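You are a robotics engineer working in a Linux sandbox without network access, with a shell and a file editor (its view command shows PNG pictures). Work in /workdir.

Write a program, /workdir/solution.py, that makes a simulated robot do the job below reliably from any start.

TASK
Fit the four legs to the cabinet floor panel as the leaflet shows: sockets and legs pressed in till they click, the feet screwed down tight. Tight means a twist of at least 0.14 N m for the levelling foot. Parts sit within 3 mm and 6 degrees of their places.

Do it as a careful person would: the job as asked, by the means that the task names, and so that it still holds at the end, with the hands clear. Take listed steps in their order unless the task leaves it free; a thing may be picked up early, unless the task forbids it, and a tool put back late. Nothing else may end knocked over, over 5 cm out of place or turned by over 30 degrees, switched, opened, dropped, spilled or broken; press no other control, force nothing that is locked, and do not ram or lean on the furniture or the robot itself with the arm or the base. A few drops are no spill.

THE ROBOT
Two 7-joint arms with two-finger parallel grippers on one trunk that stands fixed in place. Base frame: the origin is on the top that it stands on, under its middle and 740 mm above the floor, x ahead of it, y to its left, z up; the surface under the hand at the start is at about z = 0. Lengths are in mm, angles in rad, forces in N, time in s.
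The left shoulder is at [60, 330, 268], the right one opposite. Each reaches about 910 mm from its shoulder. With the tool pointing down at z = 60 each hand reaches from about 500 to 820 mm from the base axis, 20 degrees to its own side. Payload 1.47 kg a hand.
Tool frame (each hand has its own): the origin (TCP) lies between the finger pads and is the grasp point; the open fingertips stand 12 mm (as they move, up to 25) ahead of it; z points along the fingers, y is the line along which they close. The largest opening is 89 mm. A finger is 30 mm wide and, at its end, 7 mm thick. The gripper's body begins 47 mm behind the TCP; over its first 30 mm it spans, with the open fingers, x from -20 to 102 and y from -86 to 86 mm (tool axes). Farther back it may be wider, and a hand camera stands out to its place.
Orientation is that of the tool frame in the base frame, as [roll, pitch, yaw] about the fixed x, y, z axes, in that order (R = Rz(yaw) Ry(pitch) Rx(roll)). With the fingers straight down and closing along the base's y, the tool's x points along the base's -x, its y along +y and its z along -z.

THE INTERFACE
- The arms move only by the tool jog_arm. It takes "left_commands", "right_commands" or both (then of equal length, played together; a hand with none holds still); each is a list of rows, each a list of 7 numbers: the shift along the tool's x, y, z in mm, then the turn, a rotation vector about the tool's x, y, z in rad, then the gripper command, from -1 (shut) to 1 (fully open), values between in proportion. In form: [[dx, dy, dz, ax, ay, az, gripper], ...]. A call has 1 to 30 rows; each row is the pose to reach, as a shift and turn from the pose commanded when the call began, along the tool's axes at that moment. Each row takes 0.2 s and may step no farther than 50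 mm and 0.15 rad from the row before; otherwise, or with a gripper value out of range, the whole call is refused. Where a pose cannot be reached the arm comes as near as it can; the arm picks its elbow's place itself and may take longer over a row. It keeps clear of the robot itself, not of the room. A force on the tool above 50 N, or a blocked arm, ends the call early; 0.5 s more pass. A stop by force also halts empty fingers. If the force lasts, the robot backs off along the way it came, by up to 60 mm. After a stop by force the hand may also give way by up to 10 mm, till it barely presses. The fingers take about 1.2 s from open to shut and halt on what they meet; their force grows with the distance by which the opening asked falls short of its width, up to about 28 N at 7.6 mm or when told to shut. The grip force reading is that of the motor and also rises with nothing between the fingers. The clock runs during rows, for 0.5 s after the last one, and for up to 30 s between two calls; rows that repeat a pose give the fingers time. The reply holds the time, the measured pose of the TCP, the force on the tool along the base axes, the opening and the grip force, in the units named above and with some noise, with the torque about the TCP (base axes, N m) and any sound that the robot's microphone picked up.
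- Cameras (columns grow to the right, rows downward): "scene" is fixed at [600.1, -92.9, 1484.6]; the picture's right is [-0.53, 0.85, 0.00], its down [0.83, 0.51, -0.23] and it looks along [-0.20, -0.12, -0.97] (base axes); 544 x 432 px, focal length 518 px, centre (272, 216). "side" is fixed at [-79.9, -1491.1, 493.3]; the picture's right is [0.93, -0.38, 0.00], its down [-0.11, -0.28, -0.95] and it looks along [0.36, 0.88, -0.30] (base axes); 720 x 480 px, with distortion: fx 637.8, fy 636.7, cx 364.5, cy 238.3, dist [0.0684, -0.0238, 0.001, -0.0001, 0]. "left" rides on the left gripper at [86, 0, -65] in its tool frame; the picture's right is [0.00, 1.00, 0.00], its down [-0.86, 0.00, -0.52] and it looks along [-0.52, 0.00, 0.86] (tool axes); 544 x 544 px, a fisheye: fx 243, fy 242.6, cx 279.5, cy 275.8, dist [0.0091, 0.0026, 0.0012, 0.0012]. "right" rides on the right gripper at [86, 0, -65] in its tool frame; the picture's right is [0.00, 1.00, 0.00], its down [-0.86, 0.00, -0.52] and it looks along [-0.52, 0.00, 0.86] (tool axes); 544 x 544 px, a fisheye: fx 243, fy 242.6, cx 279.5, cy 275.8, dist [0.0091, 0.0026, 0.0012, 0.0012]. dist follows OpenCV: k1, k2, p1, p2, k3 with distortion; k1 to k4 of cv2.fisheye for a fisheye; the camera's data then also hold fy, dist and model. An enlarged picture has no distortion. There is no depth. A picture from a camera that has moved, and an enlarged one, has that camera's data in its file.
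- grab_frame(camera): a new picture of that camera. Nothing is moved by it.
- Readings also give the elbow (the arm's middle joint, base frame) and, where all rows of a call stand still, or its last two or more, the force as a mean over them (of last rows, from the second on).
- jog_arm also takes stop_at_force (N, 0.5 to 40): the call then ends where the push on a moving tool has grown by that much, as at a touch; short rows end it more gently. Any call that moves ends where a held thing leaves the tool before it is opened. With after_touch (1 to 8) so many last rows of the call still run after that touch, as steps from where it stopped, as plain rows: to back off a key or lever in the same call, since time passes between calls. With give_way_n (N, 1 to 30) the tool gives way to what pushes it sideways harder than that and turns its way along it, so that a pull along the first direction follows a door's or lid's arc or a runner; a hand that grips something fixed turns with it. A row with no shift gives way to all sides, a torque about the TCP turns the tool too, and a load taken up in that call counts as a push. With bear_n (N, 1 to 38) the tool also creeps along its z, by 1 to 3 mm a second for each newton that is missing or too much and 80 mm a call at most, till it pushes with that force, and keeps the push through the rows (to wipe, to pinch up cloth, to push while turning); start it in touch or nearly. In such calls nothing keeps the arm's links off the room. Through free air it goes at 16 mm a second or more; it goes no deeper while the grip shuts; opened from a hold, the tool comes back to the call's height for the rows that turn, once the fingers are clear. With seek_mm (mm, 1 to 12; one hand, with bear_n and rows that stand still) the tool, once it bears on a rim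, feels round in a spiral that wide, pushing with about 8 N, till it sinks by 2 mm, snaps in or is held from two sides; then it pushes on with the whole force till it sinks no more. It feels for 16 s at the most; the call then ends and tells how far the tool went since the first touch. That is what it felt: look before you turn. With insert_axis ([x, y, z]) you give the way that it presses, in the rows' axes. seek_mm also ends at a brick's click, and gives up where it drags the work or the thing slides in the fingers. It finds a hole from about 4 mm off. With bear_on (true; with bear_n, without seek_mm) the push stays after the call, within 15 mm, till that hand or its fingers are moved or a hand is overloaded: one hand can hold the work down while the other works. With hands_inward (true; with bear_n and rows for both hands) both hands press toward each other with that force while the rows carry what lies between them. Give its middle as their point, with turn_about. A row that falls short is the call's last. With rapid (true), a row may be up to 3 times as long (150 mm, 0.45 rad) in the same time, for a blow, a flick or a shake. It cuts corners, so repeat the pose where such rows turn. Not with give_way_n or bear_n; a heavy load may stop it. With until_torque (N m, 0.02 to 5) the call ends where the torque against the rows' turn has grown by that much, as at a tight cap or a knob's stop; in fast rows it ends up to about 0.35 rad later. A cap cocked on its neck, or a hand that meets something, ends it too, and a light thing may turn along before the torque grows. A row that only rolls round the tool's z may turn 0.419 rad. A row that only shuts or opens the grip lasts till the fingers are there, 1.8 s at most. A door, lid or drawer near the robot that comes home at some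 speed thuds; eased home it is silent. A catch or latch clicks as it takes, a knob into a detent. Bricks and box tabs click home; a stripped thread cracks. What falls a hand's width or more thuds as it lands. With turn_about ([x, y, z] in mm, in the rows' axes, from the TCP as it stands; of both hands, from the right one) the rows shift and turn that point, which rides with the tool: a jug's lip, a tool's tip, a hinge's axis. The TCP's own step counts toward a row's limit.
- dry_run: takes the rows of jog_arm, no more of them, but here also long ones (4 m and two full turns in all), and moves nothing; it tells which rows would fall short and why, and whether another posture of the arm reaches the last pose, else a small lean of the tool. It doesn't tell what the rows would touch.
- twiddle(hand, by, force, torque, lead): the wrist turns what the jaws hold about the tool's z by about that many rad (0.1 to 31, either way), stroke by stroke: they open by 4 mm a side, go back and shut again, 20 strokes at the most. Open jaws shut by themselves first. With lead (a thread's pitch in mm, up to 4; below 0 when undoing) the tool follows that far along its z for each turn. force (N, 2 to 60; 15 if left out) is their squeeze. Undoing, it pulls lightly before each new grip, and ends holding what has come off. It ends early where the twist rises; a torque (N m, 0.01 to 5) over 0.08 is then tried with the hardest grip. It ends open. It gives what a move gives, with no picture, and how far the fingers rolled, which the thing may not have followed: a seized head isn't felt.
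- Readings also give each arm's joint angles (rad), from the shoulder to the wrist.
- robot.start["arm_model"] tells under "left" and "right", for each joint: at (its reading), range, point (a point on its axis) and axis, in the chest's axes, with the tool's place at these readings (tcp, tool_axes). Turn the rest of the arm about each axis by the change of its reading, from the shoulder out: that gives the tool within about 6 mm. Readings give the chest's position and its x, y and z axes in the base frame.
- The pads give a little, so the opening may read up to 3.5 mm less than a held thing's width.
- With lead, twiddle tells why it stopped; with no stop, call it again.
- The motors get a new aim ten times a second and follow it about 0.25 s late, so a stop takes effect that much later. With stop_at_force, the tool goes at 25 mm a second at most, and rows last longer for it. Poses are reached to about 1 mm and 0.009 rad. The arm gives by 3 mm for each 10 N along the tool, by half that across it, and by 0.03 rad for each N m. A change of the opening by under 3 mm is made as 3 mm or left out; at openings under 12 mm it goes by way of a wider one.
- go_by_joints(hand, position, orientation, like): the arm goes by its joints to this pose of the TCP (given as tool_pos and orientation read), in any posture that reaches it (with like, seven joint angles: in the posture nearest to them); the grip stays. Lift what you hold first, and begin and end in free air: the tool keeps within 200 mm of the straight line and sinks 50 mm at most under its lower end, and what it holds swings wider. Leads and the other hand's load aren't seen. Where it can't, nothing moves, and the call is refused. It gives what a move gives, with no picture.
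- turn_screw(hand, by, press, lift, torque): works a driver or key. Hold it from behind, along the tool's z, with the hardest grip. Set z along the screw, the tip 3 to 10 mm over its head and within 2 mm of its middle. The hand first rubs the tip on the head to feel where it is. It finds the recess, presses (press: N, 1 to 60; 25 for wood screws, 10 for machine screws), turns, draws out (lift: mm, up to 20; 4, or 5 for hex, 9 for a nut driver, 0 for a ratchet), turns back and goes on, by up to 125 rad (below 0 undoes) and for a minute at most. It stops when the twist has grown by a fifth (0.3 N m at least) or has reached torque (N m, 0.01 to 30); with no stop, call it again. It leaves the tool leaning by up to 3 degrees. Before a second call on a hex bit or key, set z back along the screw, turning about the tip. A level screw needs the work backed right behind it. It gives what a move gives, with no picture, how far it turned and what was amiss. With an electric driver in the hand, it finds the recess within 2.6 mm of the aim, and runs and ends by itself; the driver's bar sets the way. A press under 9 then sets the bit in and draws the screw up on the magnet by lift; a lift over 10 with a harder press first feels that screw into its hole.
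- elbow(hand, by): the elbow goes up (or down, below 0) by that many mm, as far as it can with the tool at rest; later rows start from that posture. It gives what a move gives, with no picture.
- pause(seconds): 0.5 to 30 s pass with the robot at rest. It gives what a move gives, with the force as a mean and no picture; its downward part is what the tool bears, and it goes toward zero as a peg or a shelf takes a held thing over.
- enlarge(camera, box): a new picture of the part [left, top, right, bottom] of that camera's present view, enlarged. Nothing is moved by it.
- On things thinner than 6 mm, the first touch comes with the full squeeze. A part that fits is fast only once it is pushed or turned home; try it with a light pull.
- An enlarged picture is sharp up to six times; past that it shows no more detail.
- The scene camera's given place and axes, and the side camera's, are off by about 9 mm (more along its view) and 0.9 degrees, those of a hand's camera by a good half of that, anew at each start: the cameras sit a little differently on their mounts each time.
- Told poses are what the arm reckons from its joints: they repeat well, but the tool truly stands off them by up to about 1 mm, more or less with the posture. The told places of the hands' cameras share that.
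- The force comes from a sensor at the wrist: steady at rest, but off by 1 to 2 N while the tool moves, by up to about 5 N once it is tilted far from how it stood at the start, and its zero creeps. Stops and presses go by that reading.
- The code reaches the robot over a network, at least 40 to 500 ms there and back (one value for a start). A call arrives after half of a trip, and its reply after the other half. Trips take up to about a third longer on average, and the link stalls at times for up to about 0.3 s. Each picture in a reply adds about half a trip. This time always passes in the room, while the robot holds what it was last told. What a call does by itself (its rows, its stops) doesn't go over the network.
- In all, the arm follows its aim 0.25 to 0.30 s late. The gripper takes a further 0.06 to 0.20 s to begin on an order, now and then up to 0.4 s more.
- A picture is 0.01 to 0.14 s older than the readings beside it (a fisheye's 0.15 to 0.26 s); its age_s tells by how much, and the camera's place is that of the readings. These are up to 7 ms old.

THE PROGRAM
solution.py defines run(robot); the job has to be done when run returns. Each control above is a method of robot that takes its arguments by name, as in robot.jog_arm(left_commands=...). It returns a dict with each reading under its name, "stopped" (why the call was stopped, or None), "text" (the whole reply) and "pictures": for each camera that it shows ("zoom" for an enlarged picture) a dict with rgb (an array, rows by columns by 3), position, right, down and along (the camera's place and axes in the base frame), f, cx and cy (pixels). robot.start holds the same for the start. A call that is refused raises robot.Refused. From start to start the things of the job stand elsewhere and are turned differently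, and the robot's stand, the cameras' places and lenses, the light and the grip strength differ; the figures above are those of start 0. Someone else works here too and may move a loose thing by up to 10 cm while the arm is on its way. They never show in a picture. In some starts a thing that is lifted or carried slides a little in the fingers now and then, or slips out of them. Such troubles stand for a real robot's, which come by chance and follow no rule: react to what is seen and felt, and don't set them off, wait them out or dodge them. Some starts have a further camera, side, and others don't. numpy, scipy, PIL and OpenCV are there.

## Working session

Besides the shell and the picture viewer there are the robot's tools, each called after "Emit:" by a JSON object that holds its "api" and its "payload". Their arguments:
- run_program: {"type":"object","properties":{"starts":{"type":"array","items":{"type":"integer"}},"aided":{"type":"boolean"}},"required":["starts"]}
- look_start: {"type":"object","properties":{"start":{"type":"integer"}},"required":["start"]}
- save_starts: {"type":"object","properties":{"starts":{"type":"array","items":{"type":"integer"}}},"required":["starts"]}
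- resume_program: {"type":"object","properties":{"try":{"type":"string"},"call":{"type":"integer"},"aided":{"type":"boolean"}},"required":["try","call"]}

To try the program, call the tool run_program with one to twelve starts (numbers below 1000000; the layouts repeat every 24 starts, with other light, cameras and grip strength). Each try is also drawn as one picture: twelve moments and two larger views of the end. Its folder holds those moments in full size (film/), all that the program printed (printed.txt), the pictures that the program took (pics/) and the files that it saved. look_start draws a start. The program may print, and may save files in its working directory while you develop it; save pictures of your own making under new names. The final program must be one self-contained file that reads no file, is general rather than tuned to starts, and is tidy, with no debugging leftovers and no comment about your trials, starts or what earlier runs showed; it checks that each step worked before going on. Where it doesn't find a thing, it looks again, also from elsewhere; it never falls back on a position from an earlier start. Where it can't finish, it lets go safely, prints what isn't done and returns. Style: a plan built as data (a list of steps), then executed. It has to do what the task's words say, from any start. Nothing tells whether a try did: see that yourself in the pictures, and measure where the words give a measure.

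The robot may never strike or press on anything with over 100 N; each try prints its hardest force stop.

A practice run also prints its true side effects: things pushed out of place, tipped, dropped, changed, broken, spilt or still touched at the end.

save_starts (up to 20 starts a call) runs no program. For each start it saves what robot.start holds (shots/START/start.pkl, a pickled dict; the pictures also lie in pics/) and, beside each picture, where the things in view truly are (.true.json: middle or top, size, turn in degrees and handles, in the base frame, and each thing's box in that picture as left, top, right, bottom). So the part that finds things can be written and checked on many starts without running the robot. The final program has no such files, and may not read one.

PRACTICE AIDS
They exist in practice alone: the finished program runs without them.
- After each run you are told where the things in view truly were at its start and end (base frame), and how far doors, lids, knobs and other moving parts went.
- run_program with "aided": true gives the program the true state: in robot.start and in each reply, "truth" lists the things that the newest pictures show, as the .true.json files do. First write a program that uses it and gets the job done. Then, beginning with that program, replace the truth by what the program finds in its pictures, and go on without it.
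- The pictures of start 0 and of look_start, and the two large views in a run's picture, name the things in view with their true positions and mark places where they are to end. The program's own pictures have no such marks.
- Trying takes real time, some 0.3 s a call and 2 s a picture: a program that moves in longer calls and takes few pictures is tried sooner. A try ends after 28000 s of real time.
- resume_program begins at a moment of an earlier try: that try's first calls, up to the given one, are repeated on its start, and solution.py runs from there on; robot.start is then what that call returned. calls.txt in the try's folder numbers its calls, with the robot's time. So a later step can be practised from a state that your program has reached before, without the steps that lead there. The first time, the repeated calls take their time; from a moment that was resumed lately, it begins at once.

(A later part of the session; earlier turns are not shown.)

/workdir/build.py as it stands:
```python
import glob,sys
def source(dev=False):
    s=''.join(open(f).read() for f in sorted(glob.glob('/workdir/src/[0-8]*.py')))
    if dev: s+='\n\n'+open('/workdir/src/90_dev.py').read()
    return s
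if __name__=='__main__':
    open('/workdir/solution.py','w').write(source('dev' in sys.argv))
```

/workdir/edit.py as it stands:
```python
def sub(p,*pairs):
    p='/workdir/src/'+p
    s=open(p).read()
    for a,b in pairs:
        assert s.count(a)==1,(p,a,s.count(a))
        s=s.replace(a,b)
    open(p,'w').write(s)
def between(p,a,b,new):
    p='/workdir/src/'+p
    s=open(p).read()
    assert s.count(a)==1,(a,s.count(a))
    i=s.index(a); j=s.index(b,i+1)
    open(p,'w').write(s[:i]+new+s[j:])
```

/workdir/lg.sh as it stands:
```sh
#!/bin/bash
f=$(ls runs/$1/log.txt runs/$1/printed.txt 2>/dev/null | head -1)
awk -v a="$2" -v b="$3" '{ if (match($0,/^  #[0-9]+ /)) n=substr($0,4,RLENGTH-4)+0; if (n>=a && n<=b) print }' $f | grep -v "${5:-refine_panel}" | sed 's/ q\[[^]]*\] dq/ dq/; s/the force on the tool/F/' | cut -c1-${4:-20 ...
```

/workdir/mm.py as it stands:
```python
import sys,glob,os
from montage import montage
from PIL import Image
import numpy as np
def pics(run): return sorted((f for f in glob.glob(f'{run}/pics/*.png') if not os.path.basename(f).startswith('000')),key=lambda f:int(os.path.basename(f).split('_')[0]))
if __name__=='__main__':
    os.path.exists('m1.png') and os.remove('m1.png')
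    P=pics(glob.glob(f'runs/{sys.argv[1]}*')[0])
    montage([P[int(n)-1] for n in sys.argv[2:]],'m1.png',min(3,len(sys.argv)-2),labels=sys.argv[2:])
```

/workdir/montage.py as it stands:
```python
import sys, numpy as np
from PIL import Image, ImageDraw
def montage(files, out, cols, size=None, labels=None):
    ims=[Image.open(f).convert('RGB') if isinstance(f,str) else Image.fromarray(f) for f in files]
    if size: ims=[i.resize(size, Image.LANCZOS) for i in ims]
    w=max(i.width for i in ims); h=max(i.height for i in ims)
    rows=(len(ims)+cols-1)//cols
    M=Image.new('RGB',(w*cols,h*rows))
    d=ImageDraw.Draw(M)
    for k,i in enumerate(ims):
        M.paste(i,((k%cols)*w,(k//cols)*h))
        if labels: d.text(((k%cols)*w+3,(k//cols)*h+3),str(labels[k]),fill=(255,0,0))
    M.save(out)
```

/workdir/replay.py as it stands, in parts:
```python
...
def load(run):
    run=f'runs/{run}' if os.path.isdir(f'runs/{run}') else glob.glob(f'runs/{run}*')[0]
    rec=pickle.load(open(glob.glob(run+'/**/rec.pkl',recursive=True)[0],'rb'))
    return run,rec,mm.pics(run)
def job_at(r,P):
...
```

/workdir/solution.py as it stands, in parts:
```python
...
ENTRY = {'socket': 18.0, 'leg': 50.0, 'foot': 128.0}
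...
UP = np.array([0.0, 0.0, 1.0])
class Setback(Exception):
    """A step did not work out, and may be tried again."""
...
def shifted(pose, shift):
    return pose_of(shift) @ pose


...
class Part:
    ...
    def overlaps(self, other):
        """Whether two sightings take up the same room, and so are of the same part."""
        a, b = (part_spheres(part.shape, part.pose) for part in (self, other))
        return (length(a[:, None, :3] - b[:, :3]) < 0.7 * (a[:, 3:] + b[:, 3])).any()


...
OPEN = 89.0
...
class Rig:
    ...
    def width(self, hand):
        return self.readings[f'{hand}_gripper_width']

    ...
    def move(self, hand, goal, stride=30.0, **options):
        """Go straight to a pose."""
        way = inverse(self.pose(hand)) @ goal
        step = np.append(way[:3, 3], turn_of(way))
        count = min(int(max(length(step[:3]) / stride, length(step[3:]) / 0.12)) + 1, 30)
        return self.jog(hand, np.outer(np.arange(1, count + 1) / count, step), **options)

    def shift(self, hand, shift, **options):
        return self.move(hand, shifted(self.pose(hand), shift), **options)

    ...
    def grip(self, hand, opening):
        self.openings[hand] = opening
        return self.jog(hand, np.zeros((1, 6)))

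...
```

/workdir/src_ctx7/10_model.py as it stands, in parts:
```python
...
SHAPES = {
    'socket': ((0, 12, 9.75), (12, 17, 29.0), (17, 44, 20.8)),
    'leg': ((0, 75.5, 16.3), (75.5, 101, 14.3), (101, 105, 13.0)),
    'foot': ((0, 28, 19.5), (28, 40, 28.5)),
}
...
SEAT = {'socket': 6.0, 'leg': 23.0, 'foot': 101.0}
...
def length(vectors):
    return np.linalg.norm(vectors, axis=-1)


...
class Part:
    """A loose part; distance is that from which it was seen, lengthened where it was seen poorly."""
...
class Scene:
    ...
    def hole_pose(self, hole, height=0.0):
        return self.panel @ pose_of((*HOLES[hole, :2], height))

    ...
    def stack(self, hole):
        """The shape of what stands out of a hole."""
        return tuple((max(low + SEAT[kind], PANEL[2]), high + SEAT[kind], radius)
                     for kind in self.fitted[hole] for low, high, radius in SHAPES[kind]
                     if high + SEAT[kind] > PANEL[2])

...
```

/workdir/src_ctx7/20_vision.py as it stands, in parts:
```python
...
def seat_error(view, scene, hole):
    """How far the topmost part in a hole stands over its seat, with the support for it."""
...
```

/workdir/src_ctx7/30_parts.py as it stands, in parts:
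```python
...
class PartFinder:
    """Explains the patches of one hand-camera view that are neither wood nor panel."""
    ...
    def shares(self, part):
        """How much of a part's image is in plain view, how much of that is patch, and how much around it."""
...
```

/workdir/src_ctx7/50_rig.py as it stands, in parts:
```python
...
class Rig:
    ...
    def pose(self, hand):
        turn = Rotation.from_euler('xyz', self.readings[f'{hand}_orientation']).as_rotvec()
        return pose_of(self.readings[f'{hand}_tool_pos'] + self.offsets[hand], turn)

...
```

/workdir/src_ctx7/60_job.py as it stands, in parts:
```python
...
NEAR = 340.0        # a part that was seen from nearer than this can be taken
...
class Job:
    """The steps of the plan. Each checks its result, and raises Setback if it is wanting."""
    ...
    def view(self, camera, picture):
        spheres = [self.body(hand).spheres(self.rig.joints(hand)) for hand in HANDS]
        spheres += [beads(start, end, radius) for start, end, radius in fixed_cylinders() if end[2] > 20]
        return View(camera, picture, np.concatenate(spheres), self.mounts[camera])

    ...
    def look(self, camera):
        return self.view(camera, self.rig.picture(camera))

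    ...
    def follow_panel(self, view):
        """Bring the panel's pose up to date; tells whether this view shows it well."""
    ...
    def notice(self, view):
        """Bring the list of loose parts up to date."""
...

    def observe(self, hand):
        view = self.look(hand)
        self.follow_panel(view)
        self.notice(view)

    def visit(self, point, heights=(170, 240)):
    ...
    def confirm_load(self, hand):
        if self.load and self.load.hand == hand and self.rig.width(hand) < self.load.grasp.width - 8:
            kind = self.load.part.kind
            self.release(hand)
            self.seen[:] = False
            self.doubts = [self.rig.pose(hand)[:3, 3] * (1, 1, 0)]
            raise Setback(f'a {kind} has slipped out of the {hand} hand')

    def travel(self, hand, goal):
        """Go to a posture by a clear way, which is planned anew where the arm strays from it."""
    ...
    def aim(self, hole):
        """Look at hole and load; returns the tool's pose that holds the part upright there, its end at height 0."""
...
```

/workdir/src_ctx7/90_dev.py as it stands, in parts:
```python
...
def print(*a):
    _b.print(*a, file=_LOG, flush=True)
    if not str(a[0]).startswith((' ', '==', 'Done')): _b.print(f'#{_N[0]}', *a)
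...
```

```bash
cd /workdir && grep -e refine_panel -e ' pic ' runs/034_start94/log.txt | sed -n 14,34p; echo; cat runs/034_*/log.txt | grep refine_panel | awk '{m=$(NF-4); s=$(NF-2); h=$NF; if (m>4 && s>=0.4 && h*s>=20) print}' | head -60; python3 mm.py 034_start94 16 17 20 36 37 38
```

```text
  #56 pic 14 left
    refine_panel (0.0s) (433.9,129.0,87.7) moved 8.8 sup 0.84 hits 174
  #62 pic 15 left
    refine_panel (0.0s) (438.4,122.3,87.9) moved 8.7 sup 0.95 hits 62
  #69 pic 16 left
    refine_panel (0.0s) (428.9,121.3,87.5) moved 10.9 sup 0.73 hits 168
  #72 pic 17 left
    refine_panel (0.0s) (433.6,127.9,88.5) moved 11.3 sup 0.64 hits 108
  #90 pic 18 right
    refine_panel (0.1s) (439.4,122.7,88.4) moved 8.2 sup 0.90 hits 241
  #92 pic 19 right
    refine_panel (0.0s) (439.4,122.8,88.4) moved 0.1 sup 0.92 hits 246
  #103 pic 20 right
    refine_panel (0.1s) (441.9,124.4,88.3) moved 3.3 sup 0.80 hits 169
  #106 pic 21 right
    refine_panel (0.1s) (437.1,120.3,88.4) moved 6.7 sup 0.80 hits 139
  #109 pic 22 right
    refine_panel (0.1s) (438.6,119.5,88.4) moved 1.9 sup 0.89 hits 103
  #115 pic 23 left
    refine_panel (0.1s) (439.6,125.5,87.9) moved 6.9 sup 0.95 hits 169
  #120 pic 24 left

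    refine_panel (0.1s) (351.5,98.8,90.5) moved 7.1 sup 0.88 hits 153
    refine_panel (0.1s) (354.6,94.7,90.6) moved 5.3 sup 0.63 hits 116
    refine_panel (0.1s) (353.6,93.0,90.5) moved 4.4 sup 0.82 hits 466
    refine_panel (0.1s) (353.7,94.7,89.8) moved 4.3 sup 0.79 hits 182
    refine_panel (0.0s) (366.6,94.4,91.9) moved 4.2 sup 0.97 hits 145
    refine_panel (0.1s) (369.8,93.8,91.7) moved 5.0 sup 0.86 hits 229
    refine_panel (0.2s) (279.9,305.2,90.4) moved 6.1 sup 0.94 hits 64
    refine_panel (0.1s) (285.0,304.5,90.6) moved 8.1 sup 0.58 hits 159
    refine_panel (0.0s) (279.7,304.3,90.4) moved 6.1 sup 0.85 hits 214
    refine_panel (0.1s) (283.9,303.7,90.1) moved 5.1 sup 0.66 hits 175
    refine_panel (0.1s) (339.1,255.5,89.9) moved 6.8 sup 0.76 hits 190
    refine_panel (0.1s) (339.3,250.4,90.0) moved 5.3 sup 0.73 hits 157
    refine_panel (0.1s) (344.1,249.4,90.2) moved 4.5 sup 0.73 hits 33
    refine_panel (0.0s) (339.7,250.3,90.3) moved 4.7 sup 0.77 hits 205
    refine_panel (0.1s) (368.6,68.6,91.0) moved 4.6 sup 0.88 hits 327
    refine_panel (0.1s) (370.8,72.3,91.8) moved 6.5 sup 0.76 hits 96
    refine_panel (0.1s) (365.4,72.2,91.0) moved 6.9 sup 0.86 hits 135
    refine_panel (0.1s) (363.5,72.6,91.0) moved 5.4 sup 0.78 hits 161
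    refine_panel (0.1s) (390.8,-229.1,138.8) moved 4.8 sup 0.88 hits 100
    refine_panel (0.0s) (391.0,-227.5,138.2) moved 4.1 sup 0.93 hits 158
    refine_panel (0.1s) (387.1,-232.0,138.3) moved 4.7 sup 0.88 hits 173
    refine_panel (0.1s) (392.7,-231.1,138.4) moved 5.0 sup 0.94 hits 102
    refine_panel (0.0s) (389.1,-231.0,138.5) moved 5.5 sup 0.83 hits 344
    refine_panel (0.1s) (388.1,-231.7,138.3) moved 7.5 sup 0.88 hits 202
    refine_panel (0.1s) (389.9,-225.0,138.2) moved 5.7 sup 0.76 hits 98
    refine_panel (0.1s) (391.9,-228.9,138.2) moved 4.4 sup 0.95 hits 55
    refine_panel (0.0s) (372.8,-336.0,38.1) moved 7.5 sup 0.85 hits 69
    refine_panel (0.1s) (368.4,-338.4,38.5) moved 6.2 sup 0.92 hits 277
    refine_panel (0.0s) (373.8,-333.5,38.8) moved 7.4 sup 0.72 hits 82
    refine_panel (0.1s) (370.5,-338.4,38.5) moved 7.4 sup 0.85 hits 380
    refine_panel (0.1s) (371.9,-340.4,38.4) moved 4.6 sup 0.73 hits 191
    refine_panel (0.1s) (379.1,-339.7,38.5) moved 7.9 sup 0.91 hits 112
    refine_panel (0.1s) (371.7,-336.3,38.4) moved 8.4 sup 0.86 hits 417
    refine_panel (0.1s) (367.2,-340.7,38.1) moved 6.8 sup 0.94 hits 86
    refine_panel (0.1s) (369.8,-336.3,38.4) moved 5.8 sup 0.87 hits 254
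    refine_panel (0.1s) (376.4,-339.6,38.3) moved 7.9 sup 0.88 hits 139
    refine_panel (0.1s) (371.3,-339.6,38.3) moved 5.3 sup 0.79 hits 479
    refine_panel (0.0s) (433.9,129.0,87.7) moved 8.8 sup 0.84 hits 174
    refine_panel (0.0s) (438.4,122.3,87.9) moved 8.7 sup 0.95 hits 62
    refine_panel (0.0s) (428.9,121.3,87.5) moved 10.9 sup 0.73 hits 168
    refine_panel (0.0s) (433.6,127.9,88.5) moved 11.3 sup 0.64 hits 108
    refine_panel (0.1s) (439.4,122.7,88.4) moved 8.2 sup 0.90 hits 241
    refine_panel (0.1s) (437.1,120.3,88.4) moved 6.7 sup 0.80 hits 139
    refine_panel (0.1s) (439.6,125.5,87.9) moved 6.9 sup 0.95 hits 169
    refine_panel (0.0s) (439.9,122.7,87.9) moved 5.5 sup 0.76 hits 167
    refine_panel (0.0s) (432.3,120.7,88.5) moved 11.0 sup 0.91 hits 117
    refine_panel (0.0s) (437.4,124.1,88.4) moved 6.2 sup 0.82 hits 183
    refine_panel (0.1s) (442.0,121.1,88.4) moved 5.6 sup 0.89 hits 187
    refine_panel (0.0s) (440.5,114.2,87.7) moved 11.2 sup 0.86 hits 62
    refine_panel (0.0s) (436.7,125.8,87.8) moved 12.4 sup 0.74 hits 195
    refine_panel (0.0s) (441.1,123.7,87.9) moved 4.6 sup 0.58 hits 48
    refine_panel (0.0s) (441.3,123.8,88.0) moved 24.1 sup 0.57 hits 48
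    refine_panel (0.1s) (437.3,120.5,88.4) moved 6.0 sup 0.81 hits 109
    refine_panel (0.0s) (438.5,124.8,87.9) moved 5.7 sup 0.95 hits 121
    refine_panel (0.0s) (440.6,108.1,88.0) moved 14.1 sup 0.70 hits 29
    refine_panel (0.0s) (436.0,125.6,88.0) moved 18.1 sup 0.90 hits 167
    refine_panel (0.0s) (437.2,119.4,88.5) moved 6.7 sup 0.91 hits 90
    refine_panel (0.0s) (439.4,125.1,87.9) moved 7.5 sup 0.93 hits 139
    refine_panel (0.0s) (440.0,121.6,88.1) moved 5.2 sup 0.98 hits 36
    refine_panel (0.0s) (436.6,125.8,87.9) moved 5.8 sup 0.92 hits 168
```

View /workdir/m1.png

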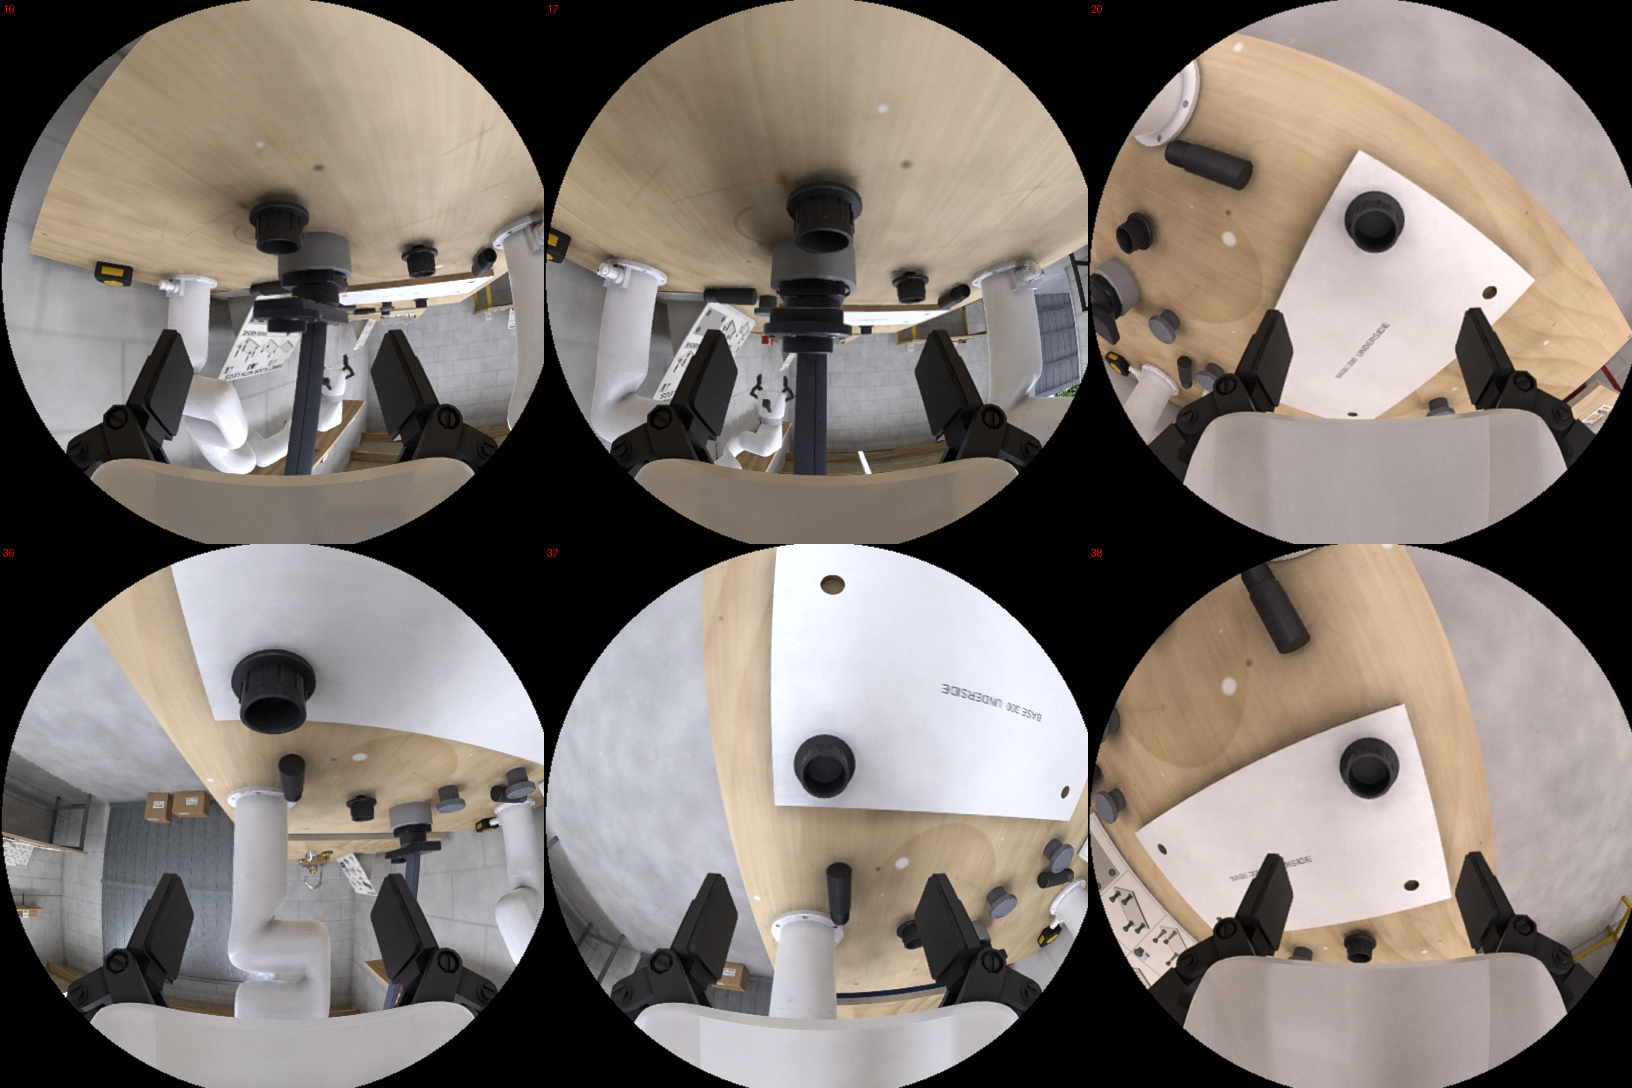

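```bash
cd /workdir && cat > t_in.py <<'E'
exec(open('replay.py').read().split("if __name__")[0])
out=[]
K=list(SHAPES)
for name in sys.argv[2:]:
    run,rec,P=load(name)
    for r in rec:
        if r['camera']=='scene' or r['load'] or r['n']<14: continue
        j,pic=job_at(r,P); v=j.view(r['camera'],pic); j.look=lambda c:v
        try: j.follow_panel(v)
        except Exception: continue
        sc=j.scene
        for h in range(4):
            d=length(sc.hole_pose(h)[:3,3]-v.pose[:3,3])
            if d>450: continue
            real=list(sc.fitted[h])
            for pos in (0,1):
                n=len(real)-pos
                if n<0 or n>2: continue
                kind=K[n]
                sc.fitted[h]=K[:n+1]
                try: e,s=seat_error(v,sc,h)
                except Exception as ex: e,s=99,0
                shape=sc.stack(h)[-2:]
                sc.fitted[h]=K[:n]
                F=PartFinder(v,sc)
                p=Part(kind,0,sc.hole_pose(h,SEAT[kind]+np.clip(e,-2,12)))
                sh,fi,sp=F.shares(p)[:3]
                out.append((name,r['n'],h,kind,pos,d,e,s,sh,fi,sp))
            sc.fitted[h]=real
pickle.dump(out,open(sys.argv[1],'wb'))
E
export OMP_NUM_THREADS=1 OPENBLAS_NUM_THREADS=1; time (python3 t_in.py in1.pkl 034_start41 034_start76 034_start77 034_start78 034_start79 034_start94 & python3 t_in.py in2.pkl 034_start80 034_start81 034_start82 034_start83 034_start84 034_start87; wait)
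python3 - <<'E'
import pickle,numpy as np
np.set_printoptions(suppress=True,precision=2,linewidth=200)
o=pickle.load(open('in1.pkl','rb'))+pickle.load(open('in2.pkl','rb'))
for k in ('socket','leg','foot'):
  for pos in (0,1):
    a=np.array([x[5:] for x in o if x[3]==k and x[4]==pos and x[0]!='034_start94' and x[8]>0.1])
    print(k,pos,len(a))
    for q in (1,10,50,90,99): print('  ',q,np.percentile(a,q,axis=0))
for x in o:
    if x[0]=='034_start94' and x[2]==0 and x[1]<45: print(x[:5],np.array(x[5:]))
E
```

```text
socket 0 202
   1 [206.07   0.     0.     0.16   0.     0.  ]
   10 [236.69   0.     0.     0.41   0.     0.  ]
   50 [339.17   0.     0.     0.77   0.     0.  ]
   90 [421.29   4.3    0.02   0.81   0.02   0.  ]
   99 [443.45   9.48   0.16   0.84   0.17   0.17]
socket 1 129
   1 [181.46  -0.61   0.73   0.11   0.86   0.  ]
   10 [205.87   0.01   0.83   0.36   0.96   0.  ]
   50 [301.55   0.3    0.92   0.81   0.99   0.  ]
   90 [420.33   0.88   0.96   0.83   1.     0.  ]
   99 [446.92   1.41   0.98   0.84   1.     0.15]
leg 0 104
   1 [185.44  -5.9    0.     0.11   0.     0.  ]
   10 [204.84  -3.14   0.     0.23   0.     0.  ]
   50 [278.39   0.     0.02   0.53   0.     0.  ]
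   90 [399.04   3.48   0.19   0.65   0.18   0.13]
   99 [447.14   5.14   0.3    0.67   0.46   0.35]
leg 1 123
   1 [174.91  -2.89   0.     0.11   0.82   0.  ]
   10 [198.93  -1.14   0.35   0.18   0.9    0.  ]
   50 [308.57   0.12   0.57   0.45   0.95   0.  ]
   90 [370.06   1.13   0.68   0.62   0.98   0.06]
   99 [435.46   1.67   0.81   0.66   1.     0.24]
foot 0 65
   1 [197.42  -3.8    0.     0.12   0.     0.  ]
   10 [204.03  -1.59   0.02   0.15   0.     0.  ]
   50 [308.57   0.22   0.09   0.3    0.     0.  ]
   90 [341.35   3.74   0.17   0.52   0.08   0.01]
   99 [395.3    4.87   0.23   0.61   0.29   0.13]
foot 1 64
   1 [296.54  -4.27   0.45   0.13   0.39   0.  ]
   10 [308.41  -1.32   0.59   0.25   0.81   0.  ]
   50 [317.85  -0.82   0.66   0.57   0.93   0.  ]
   90 [388.12  -0.18   0.72   0.59   0.97   0.  ]
   99 [400.47   0.99   0.75   0.6    0.98   0.01]
('034_start94', 18, 0, 'socket', 0) [291.69   0.     0.     0.78   0.     0.  ]
('034_start94', 19, 0, 'socket', 0) [291.73   0.     0.     0.78   0.     0.  ]
('034_start94', 20, 0, 'socket', 0) [256.5    2.69   0.91   0.81   0.99   0.  ]
('034_start94', 22, 0, 'socket', 0) [298.6   0.    0.    0.    0.    1. ]
('034_start94', 26, 0, 'socket', 0) [415.56   0.     0.     0.     0.     1.  ]
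('034_start94', 28, 0, 'socket', 0) [418.87   0.85   0.95   0.76   0.98   0.  ]
('034_start94', 30, 0, 'socket', 0) [439.51   0.     0.     0.     0.     1.  ]
('034_start94', 35, 0, 'socket', 0) [312.02   1.48   0.98   0.36   0.99   0.  ]
('034_start94', 36, 0, 'socket', 0) [192.8    1.49   0.88   0.81   0.99   0.  ]
('034_start94', 37, 0, 'socket', 0) [251.27   1.72   0.95   0.81   1.     0.  ]
('034_start94', 38, 0, 'socket', 0) [257.33   1.94   0.94   0.8    0.99   0.  ]
('034_start94', 39, 0, 'socket', 0) [210.71   2.28   0.86   0.81   0.99   0.  ]
('034_start94', 41, 0, 'socket', 0) [372.28   1.76   0.87   0.38   0.97   0.  ]
real	1m14.501s
user	2m15.376s
sys	0m5.336s
```

```bash
cd /workdir && python3 - <<'E'
from edit import *
sub('60_job.py', ('''    def observe(self, hand):
        view = self.look(hand)
        self.follow_panel(view)
        self.notice(view)
''','''    def check_holes(self, view):
        """A part that slips out over a hole may drop into it; it is then made fast there."""
        scene, finder = self.scene, PartFinder(view, self.scene)
        for hole, fitted in enumerate(scene.fitted):
            if len(fitted) == len(SHAPES) or length(scene.hole_pose(hole)[:3, 3] - view.pose[:3, 3]) > 1.3 * NEAR:
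                continue
            kind = list(SHAPES)[len(fitted)]
            fitted.append(kind)
            error, support = seat_error(view, scene, hole)
            part = Part(kind, 0, scene.hole_pose(hole, SEAT[kind] + error))
            shown, filled = finder.shares(part)[:2]
            if support > 0.45 and shown > 0.15 and filled > 0.7 and -3 < error < 13:
                scene.loose = [other for other in scene.loose if not other.overlaps(part)]
                raise Setback(f'a {kind} has dropped into hole {hole + 1}')
            fitted.pop()

    def observe(self, hand):
        view = self.look(hand)
        if self.follow_panel(view):
            self.check_holes(view)
        self.notice(view)
'''))
E
cat > hook_drop.py <<'E'

_dropped = set()
_insert = Job.insert
def _dropping(self, place, hole):
    rig, (hand, part, _) = self.rig, self.load
    if (part.kind, hole) not in _dropped and hole < 3:
        _dropped.add((part.kind, hole))
        self.travel(hand, place.high)
        goal = self.aim(hole)
        rig.move(hand, shifted(goal, (ENTRY[part.kind] + 35) * UP), stride=10)
        rig.move(hand, shifted(goal, (ENTRY[part.kind] + (4, 15, 35)[hole]) * UP), stride=10)
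        print(f'TEST release {part.kind} over hole {hole + 1}')
        rig.grip(hand, min(rig.width(hand) + 16, OPEN))
        rig.shift(hand, 60 * UP)
        rig.grip(hand, 0.0)
        self.confirm_load(hand)
    return _insert(self, place, hole)
Job.insert = _dropping
E
python3 build.py dev && cat hook_drop.py >> solution.py
```

```text
(no output)
```

Emit:
{"api": "run_program", "payload": {"starts": [77,81,82], "aided": true}}

```text
start 77: the program ran to its end; ended at 422 s after 221 calls; force stops 0; side effects: none; picture: runs/035_start77/film.png
truly, at the start (base frame, mm): cabinet floor panel middle [366.0, 92.0, 9.0], turned -88.0 degrees; corner socket middle [275.0, 408.0, 22.0], turned 37.0 degrees; threaded leg middle [399.0, 421.0, 16.0], turned -117.0 degrees; levelling foot middle [495.0, 568.0, 20.0], turned 155.0 degrees; corner socket middle [196.0, -350.0, 22.0], turned -59.0 degrees; threaded leg middle [285.0, -224.0, 16.0], turned -17.0 degrees; levelling foot middle [368.0, -385.0, 20.0], turned -179.0 degrees; corner socket middle [79.0, 120.0, 22.0], turned 131.0 degrees; threaded leg middle [309.0, 585.0, 16.0], turned -149.0 degrees; levelling foot middle [528.0, 391.0, 20.0], turned 38.0 degrees; corner socket middle [68.0, -118.0, 22.0], turned 178.0 degrees; threaded leg middle [393.0, -260.0, 16.0], turned 148.0 degrees; levelling foot middle [536.0, -328.0, 20.0], turned 5.0 degrees; leaflet middle [627.0, -8.0, 133.0], turned -88.0 degrees
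truly, at the end (base frame, mm): cabinet floor panel middle [366.0, 92.0, 9.0], turned -88.0 degrees; corner socket middle [275.0, 408.0, 22.0], turned 37.0 degrees; threaded leg middle [399.0, 421.0, 16.0], turned -117.0 degrees; levelling foot middle [495.0, 568.0, 20.0], turned 155.0 degrees; corner socket middle [196.0, -350.0, 22.0], turned -59.0 degrees; threaded leg middle [285.0, -224.0, 16.0], turned -17.0 degrees; levelling foot middle [368.0, -385.0, 20.0], turned -179.0 degrees; corner socket middle [275.0, 263.0, 28.0], turned 53.0 degrees; threaded leg middle [309.0, 585.0, 16.0], turned -149.0 degrees; levelling foot middle [528.0, 391.0, 20.0], turned 38.0 degrees; corner socket middle [288.0, -87.0, 28.0], turned 126.0 degrees; threaded leg middle [393.0, -260.0, 16.0], turned 148.0 degrees; levelling foot middle [536.0, -328.0, 20.0], turned 5.0 degrees
#72 TEST release socket over hole 1
#76 press in socket 1: a socket has slipped out of the right hand
#80 press in socket 1: a socket has dropped into hole 1
#89 press in socket 1: the right arm stopped: stopped in row 2 (right hand): the held thing left the tool; the commanded pose is now the measured one
#118 TEST release socket over hole 2
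#122 press in socket 2: a socket has slipped out of the left hand
#126 press in socket 2: a socket has dropped into hole 2
#135 press in socket 2: the left arm stopped: stopped in row 2 (left hand): the held thing left the tool; the commanded pose is now the measured one
#147 press in socket 2: the left arm stopped: stopped in row 2 (left hand): the held thing left the tool; the commanded pose is now the measured one
#159 press in socket 2: the left arm stopped: stopped in row 2 (left hand): the held thing left the tool; the commanded pose is now the measured one
#171 press in socket 2: the left arm stopped: stopped in row 2 (left hand): the held thing left the tool; the commanded pose is now the measured one
#183 press in socket 2: the left arm stopped: stopped in row 2 (left hand): the held thing left the tool; the commanded pose is now the measured one
#195 press in socket 2: the left arm stopped: stopped in row 2 (left hand): the held thing left the tool; the commanded pose is now the measured one
#207 press in socket 2: the left arm stopped: stopped in row 2 (left hand): the held thing left the tool; the commanded pose is now the measured one
#219 press in socket 2: the left arm stopped: stopped in row 2 (left hand): the held thing left the tool; the commanded pose is now the measured one
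#221 Not done: press in socket 2; press in socket 3; press in socket 4; press in leg 1; press in leg 2; press in leg 3; press in leg 4; screw down foot 1; screw down foot 2; screw down foot 3; screw down foot 4; take the hands away

start 81: the program ran to its end; ended at 313 s after 179 calls; force stops 0; side effects: none; picture: runs/035_start81/film.png
truly, at the start (base frame, mm): cabinet floor panel middle [340.0, -250.0, 9.0], turned -90.0 degrees; corner socket middle [392.0, 213.0, 22.0], turned -9.0 degrees; threaded leg middle [358.0, 47.0, 16.0], turned 153.0 degrees; levelling foot middle [121.0, -104.0, 20.0], turned 79.0 degrees; corner socket middle [431.0, -670.0, 22.0], turned -60.0 degrees; threaded leg middle [533.0, -382.0, 16.0], turned 89.0 degrees; levelling foot middle [230.0, -549.0, 20.0], turned 31.0 degrees; corner socket middle [238.0, 163.0, 22.0], turned -100.0 degrees; threaded leg middle [472.0, 48.0, 16.0], turned -125.0 degrees; levelling foot middle [140.0, 65.0, 20.0], turned 177.0 degrees; corner socket middle [41.0, -513.0, 22.0], turned 58.0 degrees; threaded leg middle [323.0, -707.0, 16.0], turned 125.0 degrees; levelling foot middle [450.0, -553.0, 20.0], turned -30.0 degrees; leaflet middle [685.0, -208.0, 133.0], turned -85.0 degrees
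truly, at the end (base frame, mm): cabinet floor panel middle [340.0, -251.0, 9.0], turned -90.0 degrees; corner socket middle [392.0, 213.0, 22.0], turned -9.0 degrees; threaded leg middle [358.0, 47.0, 16.0], turned 153.0 degrees; levelling foot middle [121.0, -104.0, 20.0], turned 79.0 degrees; corner socket middle [431.0, -670.0, 22.0], turned -60.0 degrees; threaded leg middle [533.0, -382.0, 16.0], turned 89.0 degrees; levelling foot middle [230.0, -549.0, 20.0], turned 31.0 degrees; corner socket middle [255.0, -76.0, 28.0], turned -106.0 degrees; threaded leg middle [472.0, 48.0, 16.0], turned -125.0 degrees; levelling foot middle [140.0, 65.0, 20.0], turned 177.0 degrees; corner socket middle [41.0, -513.0, 22.0], turned 58.0 degrees; threaded leg middle [323.0, -707.0, 16.0], turned 125.0 degrees; levelling foot middle [450.0, -553.0, 20.0], turned -30.0 degrees
#69 press in socket 1: a socket has slipped out of the right hand
#85 TEST release socket over hole 1
#89 press in socket 1: a socket has slipped out of the right hand
#93 press in socket 1: a socket has dropped into hole 1
#105 press in socket 1: the left arm stopped: stopped in row 2 (left hand): the held thing left the tool; the commanded pose is now the measured one
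#117 press in socket 1: the left arm stopped: stopped in row 2 (left hand): the held thing left the tool; the commanded pose is now the measured one
#129 press in socket 1: the left arm stopped: stopped in row 2 (left hand): the held thing left the tool; the commanded pose is now the measured one
#141 press in socket 1: the left arm stopped: stopped in row 2 (left hand): the held thing left the tool; the commanded pose is now the measured one
#153 press in socket 1: the left arm stopped: stopped in row 2 (left hand): the held thing left the tool; the commanded pose is now the measured one
#165 press in socket 1: the left arm stopped: stopped in row 2 (left hand): the held thing left the tool; the commanded pose is now the measured one
#177 press in socket 1: the left arm stopped: stopped in row 2 (left hand): the held thing left the tool; the commanded pose is now the measured one
#179 Not done: press in socket 1; press in socket 2; press in socket 3; press in socket 4; press in leg 1; press in leg 2; press in leg 3; press in leg 4; screw down foot 1; screw down foot 2; screw down foot 3; screw down foot 4; take the hands away

start 82: the program ran to its end; ended at 1730 s after 881 calls; force stops 4, the hardest at 53 N; side effects: none; picture: runs/035_start82/film.png
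truly, at the start (base frame, mm): cabinet floor panel middle [340.0, 250.0, 9.0], turned -90.0 degrees; corner socket middle [344.0, 738.0, 22.0], turned 1.0 degrees; threaded leg middle [415.0, 585.0, 16.0], turned -97.0 degrees; levelling foot middle [107.0, 645.0, 20.0], turned 179.0 degrees; corner socket middle [108.0, 8.0, 22.0], turned 169.0 degrees; threaded leg middle [518.0, 122.0, 16.0], turned 83.0 degrees; levelling foot middle [145.0, -143.0, 20.0], turned 122.0 degrees; corner socket middle [149.0, 487.0, 22.0], turned -41.0 degrees; threaded leg middle [361.0, 565.0, 16.0], turned -89.0 degrees; levelling foot middle [478.0, 691.0, 20.0], turned 105.0 degrees; corner socket middle [83.0, 110.0, 22.0], turned -7.0 degrees; threaded leg middle [569.0, -143.0, 16.0], turned 4.0 degrees; levelling foot middle [310.0, -105.0, 20.0], turned 111.0 degrees; leaflet middle [696.0, 274.0, 133.0], turned -88.0 degrees; tape measure middle [741.0, -263.0, 17.0], turned -65.0 degrees
truly, at the end (base frame, mm): cabinet floor panel middle [337.0, 246.0, 9.0], turned -89.0 degrees; corner socket middle [418.0, 423.0, 28.0], turned -63.0 degrees; threaded leg middle [426.0, 73.0, 76.0], turned -40.0 degrees; levelling foot middle [248.0, 419.0, 121.0], turned 76.0 degrees; corner socket middle [426.0, 73.0, 28.0], turned -154.0 degrees; threaded leg middle [256.0, 70.0, 76.0], turned -53.0 degrees; levelling foot middle [256.0, 70.0, 121.0], turned 122.0 degrees; corner socket middle [248.0, 419.0, 28.0], turned -92.0 degrees; threaded leg middle [248.0, 419.0, 76.0], turned 44.0 degrees; levelling foot middle [418.0, 423.0, 121.0], turned 34.0 degrees; corner socket middle [256.0, 70.0, 28.0], turned 52.0 degrees; threaded leg middle [418.0, 423.0, 76.0], turned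 101.0 degrees; levelling foot middle [426.0, 73.0, 121.0], turned 72.0 degrees
s now the measured one
#151 press in socket 1: the left arm stopped: stopped in row 2 (left hand): the held thing left the tool; the commanded pose is now the measured one
#181 TEST release socket over hole 2
#185 press in socket 2: a socket has slipped out of the right hand
#189 press in socket 2: a socket has dropped into hole 2
#198 press in socket 2: the right arm stopped: stopped in row 2 (right hand): the held thing left the tool; the commanded pose is now the measured one
#210 press in socket 2: the right arm stopped: stopped in row 2 (right hand): the held thing left the tool; the commanded pose is now the measured one
#222 press in socket 2: the right arm stopped: stopped in row 2 (right hand): the held thing left the tool; the commanded pose is now the measured one
#248 TEST release socket over hole 3
#252 press in socket 3: a socket has slipped out of the right hand
#256 press in socket 3: a socket has dropped into hole 3
#265 press in socket 3: the right arm stopped: stopped in row 2 (right hand): the held thing left the tool; the commanded pose is now the measured one
#277 press in socket 3: the right arm stopped: stopped in row 2 (right hand): the held thing left the tool; the commanded pose is now the measured one
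#340 TEST release leg over hole 1
#344 press in leg 1: a leg has slipped out of the left hand
#348 press in leg 1: a leg has dropped into hole 1
#371 press in leg 2: a leg has slipped out of the right hand
#388 TEST release leg over hole 2
#392 press in leg 2: a leg has slipped out of the right hand
#402 press in leg 2: the leg is not clearly seen
#449 TEST release leg over hole 3
#453 press in leg 3: a leg has slipped out of the left hand
#488 press in leg 3: a leg has dropped into hole 3
#520 press in leg 4: the leg has to be taken in another way
#557 TEST release foot over hole 1
#561 screw down foot 1: a foot has slipped out of the left hand
#565 screw down foot 1: a foot has dropped into hole 1
#609 TEST release foot over hole 2
#613 screw down foot 2: a foot has slipped out of the left hand
#617 screw down foot 2: a foot has dropped into hole 2
#667 TEST release foot over hole 3
#671 screw down foot 3: a foot has slipped out of the left hand
#761 screw down foot 3: the foot does not go into hole 3
#792 screw down foot 3: a foot has dropped into hole 3
#824 screw down foot 3: the foot has not stayed in hole 3
#827 screw down foot 3: a foot has dropped into hole 3
#842 screw down foot 4: the foot has to be taken in another way
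```

```bash
cd /workdir && ./lg.sh 035_start77 76 160 230 | grep -v 'go_ ' | grep -v -e search -e notice | head -80
```

```text
  #76 t131 jog r [274.3 258.3 127.6] tilt15 w16.0 F[-0.1, -0.5, 0.2] 
press in socket 1: a socket has slipped out of the right hand
  #78 t135 jog r [281.8 246.2 169.4] tilt0 w88.8 F[0.5, -0.2, 0.4] 
  #80 pic 20 right
    seat_error (0.0s) 2.0 sup 0.95
press in socket 1: a socket has dropped into hole 1
  #82 t139 jog r [274.9 265.  150.7] tilt0 w88.8 F[-0.2, 0.0, 0.0] 
  #84 pic 21 right
  #85 t143 jog r [274.7 264.1 116.7] tilt0 w30.5 F[0.5, 0.6, 0.4] 
  #86 t146 jog r [274.3 264.5  75.4] tilt0 w30.5 F[0.5, -0.2, 1.3] {'stop_at_force': 5.0} STOP stopped in row 3 (right hand): touch
  #87 t150 jog r [276.2 266.6  74. ] tilt0 w28.3 F[-1.9, -11.3, 26.6] {'bear_n': 26.599999999999998} heard=snap
  #88 t151 jog r [274.1 265.1 150. ] tilt0 w30.0 F[0.4, 0.0, 0.3]  STOP stopped in row 2 (right hand): the held thing left the tool
press in socket 1: the right arm stopped: stopped in row 2 (right hand): the held thing left the tool; the commanded pose is now the measured one
  #91 t156 jog r [274.6 264.1 116.1] tilt0 w88.8 F[0.3, 0.3, -0.1] 
  #92 t157 jog r [274.2 264.7 150.8] tilt0 w88.8 F[0.6, 0.5, -0.3] 
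  #94 pic 22 right
  #95 t161 jog r [274.9 264.  116.6] tilt0 w30.0 F[0.6, 0.4, 0.3] 
  #96 t164 jog r [273.8 264.6  74.1] tilt0 w30.0 F[0.3, -0.1, 1.1] {'stop_at_force': 5.0} STOP stopped in row 3 (right hand): touch
  #97 t168 jog r [276.3 267.5  74.1] tilt0 w28.0 F[-0.8, -10.1, 26.7] {'bear_n': 26.599999999999998}
  #98 t171 jog r [276.6 267.7  73.9] tilt0 w28.8 F[-2.8, -17.0, 37.9] {'bear_n': 38.0}
  #99 t175 jog r [276.6 267.7  73.9] tilt0 w28.8 F[-2.6, -17.1, 37.9] {'bear_n': 38.0}
  #100 t177 jog r [273.9 265.  142.7] tilt0 w29.7 F[0.3, -0.1, -0.1] 
  #101 t179 jog r [273.9 265.  142.5] tilt0 w88.8 F[0.3, -0.2, -0.3] 
  #103 pic 23 right
    seat_error (0.0s) 0.5 sup 0.95
Done: press in socket 1
== press in socket 2 (call 103, real 144s)
    transfer (1.5s) left s0(68,-116)r409e1.7 angle -15 open 62.0 cost 2.2 hole [285.51 -85.29] spot None
  #109 pic 24 left
  #110 t196 jog l [  73.  -118.7  106.9] tilt15 w61.9 F[-0.1, 1.1, -0.5] 
  #111 t199 jog l [  73.6 -117.8   47.4] tilt15 w61.9 F[0.0, 1.3, -0.2] {'stop_at_force': 6.0}
  #112 t201 jog l [  73.1 -117.6   47.1] tilt15 w40.3 F[0.0, 1.1, 0.1] 
  #113 t203 jog l [  73.4 -117.6  147.7] tilt15 w40.3 F[0.1, 0.9, -0.7] 
  #116 pic 25 left
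    find_hold (0.0s) end [ 6.56  0.   47.32] d [ 0.01  0.44 -1.01] tilt -0.2 sup 0.95 hits 34
  #117 t208 jog l [290.  -90.8 100.3] tilt15 w40.3 F[-0.2, 0.9, -0.1] 
  #118 t210 jog l [289.8 -89.3  78.3] tilt15 w40.3 F[-0.1, 1.0, -0.1] 
TEST release socket over hole 2
  #119 t211 jog l [289.8 -89.6  78.4] tilt15 w56.3 F[-0.2, 1.0, 0.1] 
  #120 t213 jog l [289.5 -89.2 139.1] tilt15 w56.3 F[-0.5, 1.0, -0.2] 
  #121 t214 jog l [289.7 -89.4 139.1] tilt15 w0.0 F[-0.3, 0.9, 0.0] 
  #122 t216 jog l [289.7 -89.4 139. ] tilt15 w16.0 F[-0.4, 1.0, 0.0] 
press in socket 2: a socket has slipped out of the left hand
  #124 t220 jog l [277.7 -81.9 169.3] tilt0 w88.8 F[-0.5, 0.5, -0.1] 
  #126 pic 26 left
    seat_error (0.0s) 1.2 sup 0.93
press in socket 2: a socket has dropped into hole 2
  #128 t224 jog l [287.  -84.1 150.7] tilt0 w88.8 F[-0.4, 0.3, -0.5] 
  #130 pic 27 left
  #131 t228 jog l [286.2 -85.7 115.9] tilt0 w30.0 F[-0.6, 0.1, -0.2] 
  #132 t231 jog l [286.7 -85.8  76.1] tilt0 w30.0 F[-0.6, -0.7, 1.0] {'stop_at_force': 5.0} STOP stopped in row 3 (left hand): touch
  #133 t235 jog l [286.4 -88.2  74.1] tilt0 w28.0 F[-8.9, 8.1, 27.5] {'bear_n': 26.599999999999998} heard=snap
  #134 t236 jog l [286.9 -85.4 153.8] tilt0 w29.7 F[-0.6, 0.2, -0.7]  STOP stopped in row 2 (left hand): the held thing left the tool
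press in socket 2: the left arm stopped: stopped in row 2 (left hand): the held thing left the tool; the commanded pose is now the measured one
  #137 t241 jog l [286.7 -85.1 115.4] tilt0 w88.8 F[-0.4, 0.2, -0.3] 
  #138 t243 jog l [286.8 -84.9 151. ] tilt0 w88.8 F[-0.3, 0.5, -0.2] 
  #140 pic 28 left
  #141 t247 jog l [287.  -85.4 115.7] tilt0 w30.0 F[-0.4, 0.2, -0.1] 
  #142 t249 jog l [286.2 -85.3  74.5] tilt0 w30.0 F[-0.7, 0.7, 1.2] {'stop_at_force': 5.0} STOP stopped in row 3 (left hand): touch
  #143 t253 jog l [286.1 -87.9  73.9] tilt0 w28.8 F[-8.5, 9.2, 26.5] {'bear_n': 26.599999999999998}
  #144 t255 jog l [285.9 -88.9  73.6] tilt0 w30.5 F[-0.9, 1.0, 0.9] {'bear_n': 38.0} STOP stopped in row 6 (left hand): the held thing left the tool
  #145 t260 jog l [285.3 -94.5  72.1] tilt1 w30.0 F[-12.9, 12.7, 41.3] {'bear_n': 38.0}
  #146 t261 jog l [287.8 -88.3 131.9] tilt0 w30.0 F[-0.3, 0.5, -0.3]  STOP stopped in row 2 (left hand): the held thing left the tool
press in socket 2: the left arm stopped: stopped in row 2 (left hand): the held thing left the tool; the commanded pose is now the measured one
  #149 t266 jog l [286.6 -84.4 116.2] tilt0 w88.8 F[-0.3, 0.1, -0.1] 
  #150 t267 jog l [286.3 -84.1 150.4] tilt0 w88.8 F[-0.3, 0.4, -0.3] 
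  #152 pic 29 left
  #153 t271 jog l [286.7 -86.4 116.2] tilt0 w30.0 F[-0.5, 0.2, -0.1] 
  #154 t274 jog l [287.3 -86.3  74.5] tilt0 w30.0 F[-1.0, 1.2, 1.4] {'stop_at_force': 5.0} STOP stopped in row 3 (left hand): touch
  #155 t278 jog l [286.7 -88.7  74.5] tilt0 w26.9 F[-6.5, 7.2, 25.0] {'bear_n': 26.599999999999998}
  #156 t281 jog l [286.5 -89.2  74.3] tilt0 w28.0 F[-11.5, 12.8, 38.1] {'bear_n': 38.0}
  #157 t285 jog l [286.7 -89.3  74.1] tilt0 w28.0 F[-11.4, 12.8, 38.1] {'bear_n': 38.0}
  #158 t286 jog l [286.8 -85.6 149. ] tilt0 w29.7 F[-0.5, 0.2, -0.2]  STOP stopped in row 2 (left hand): the held thing left the tool
press in socket 2: the left arm stopped: stopped in row 2 (left hand): the held thing left the tool; the commanded pose is now the measured one
```

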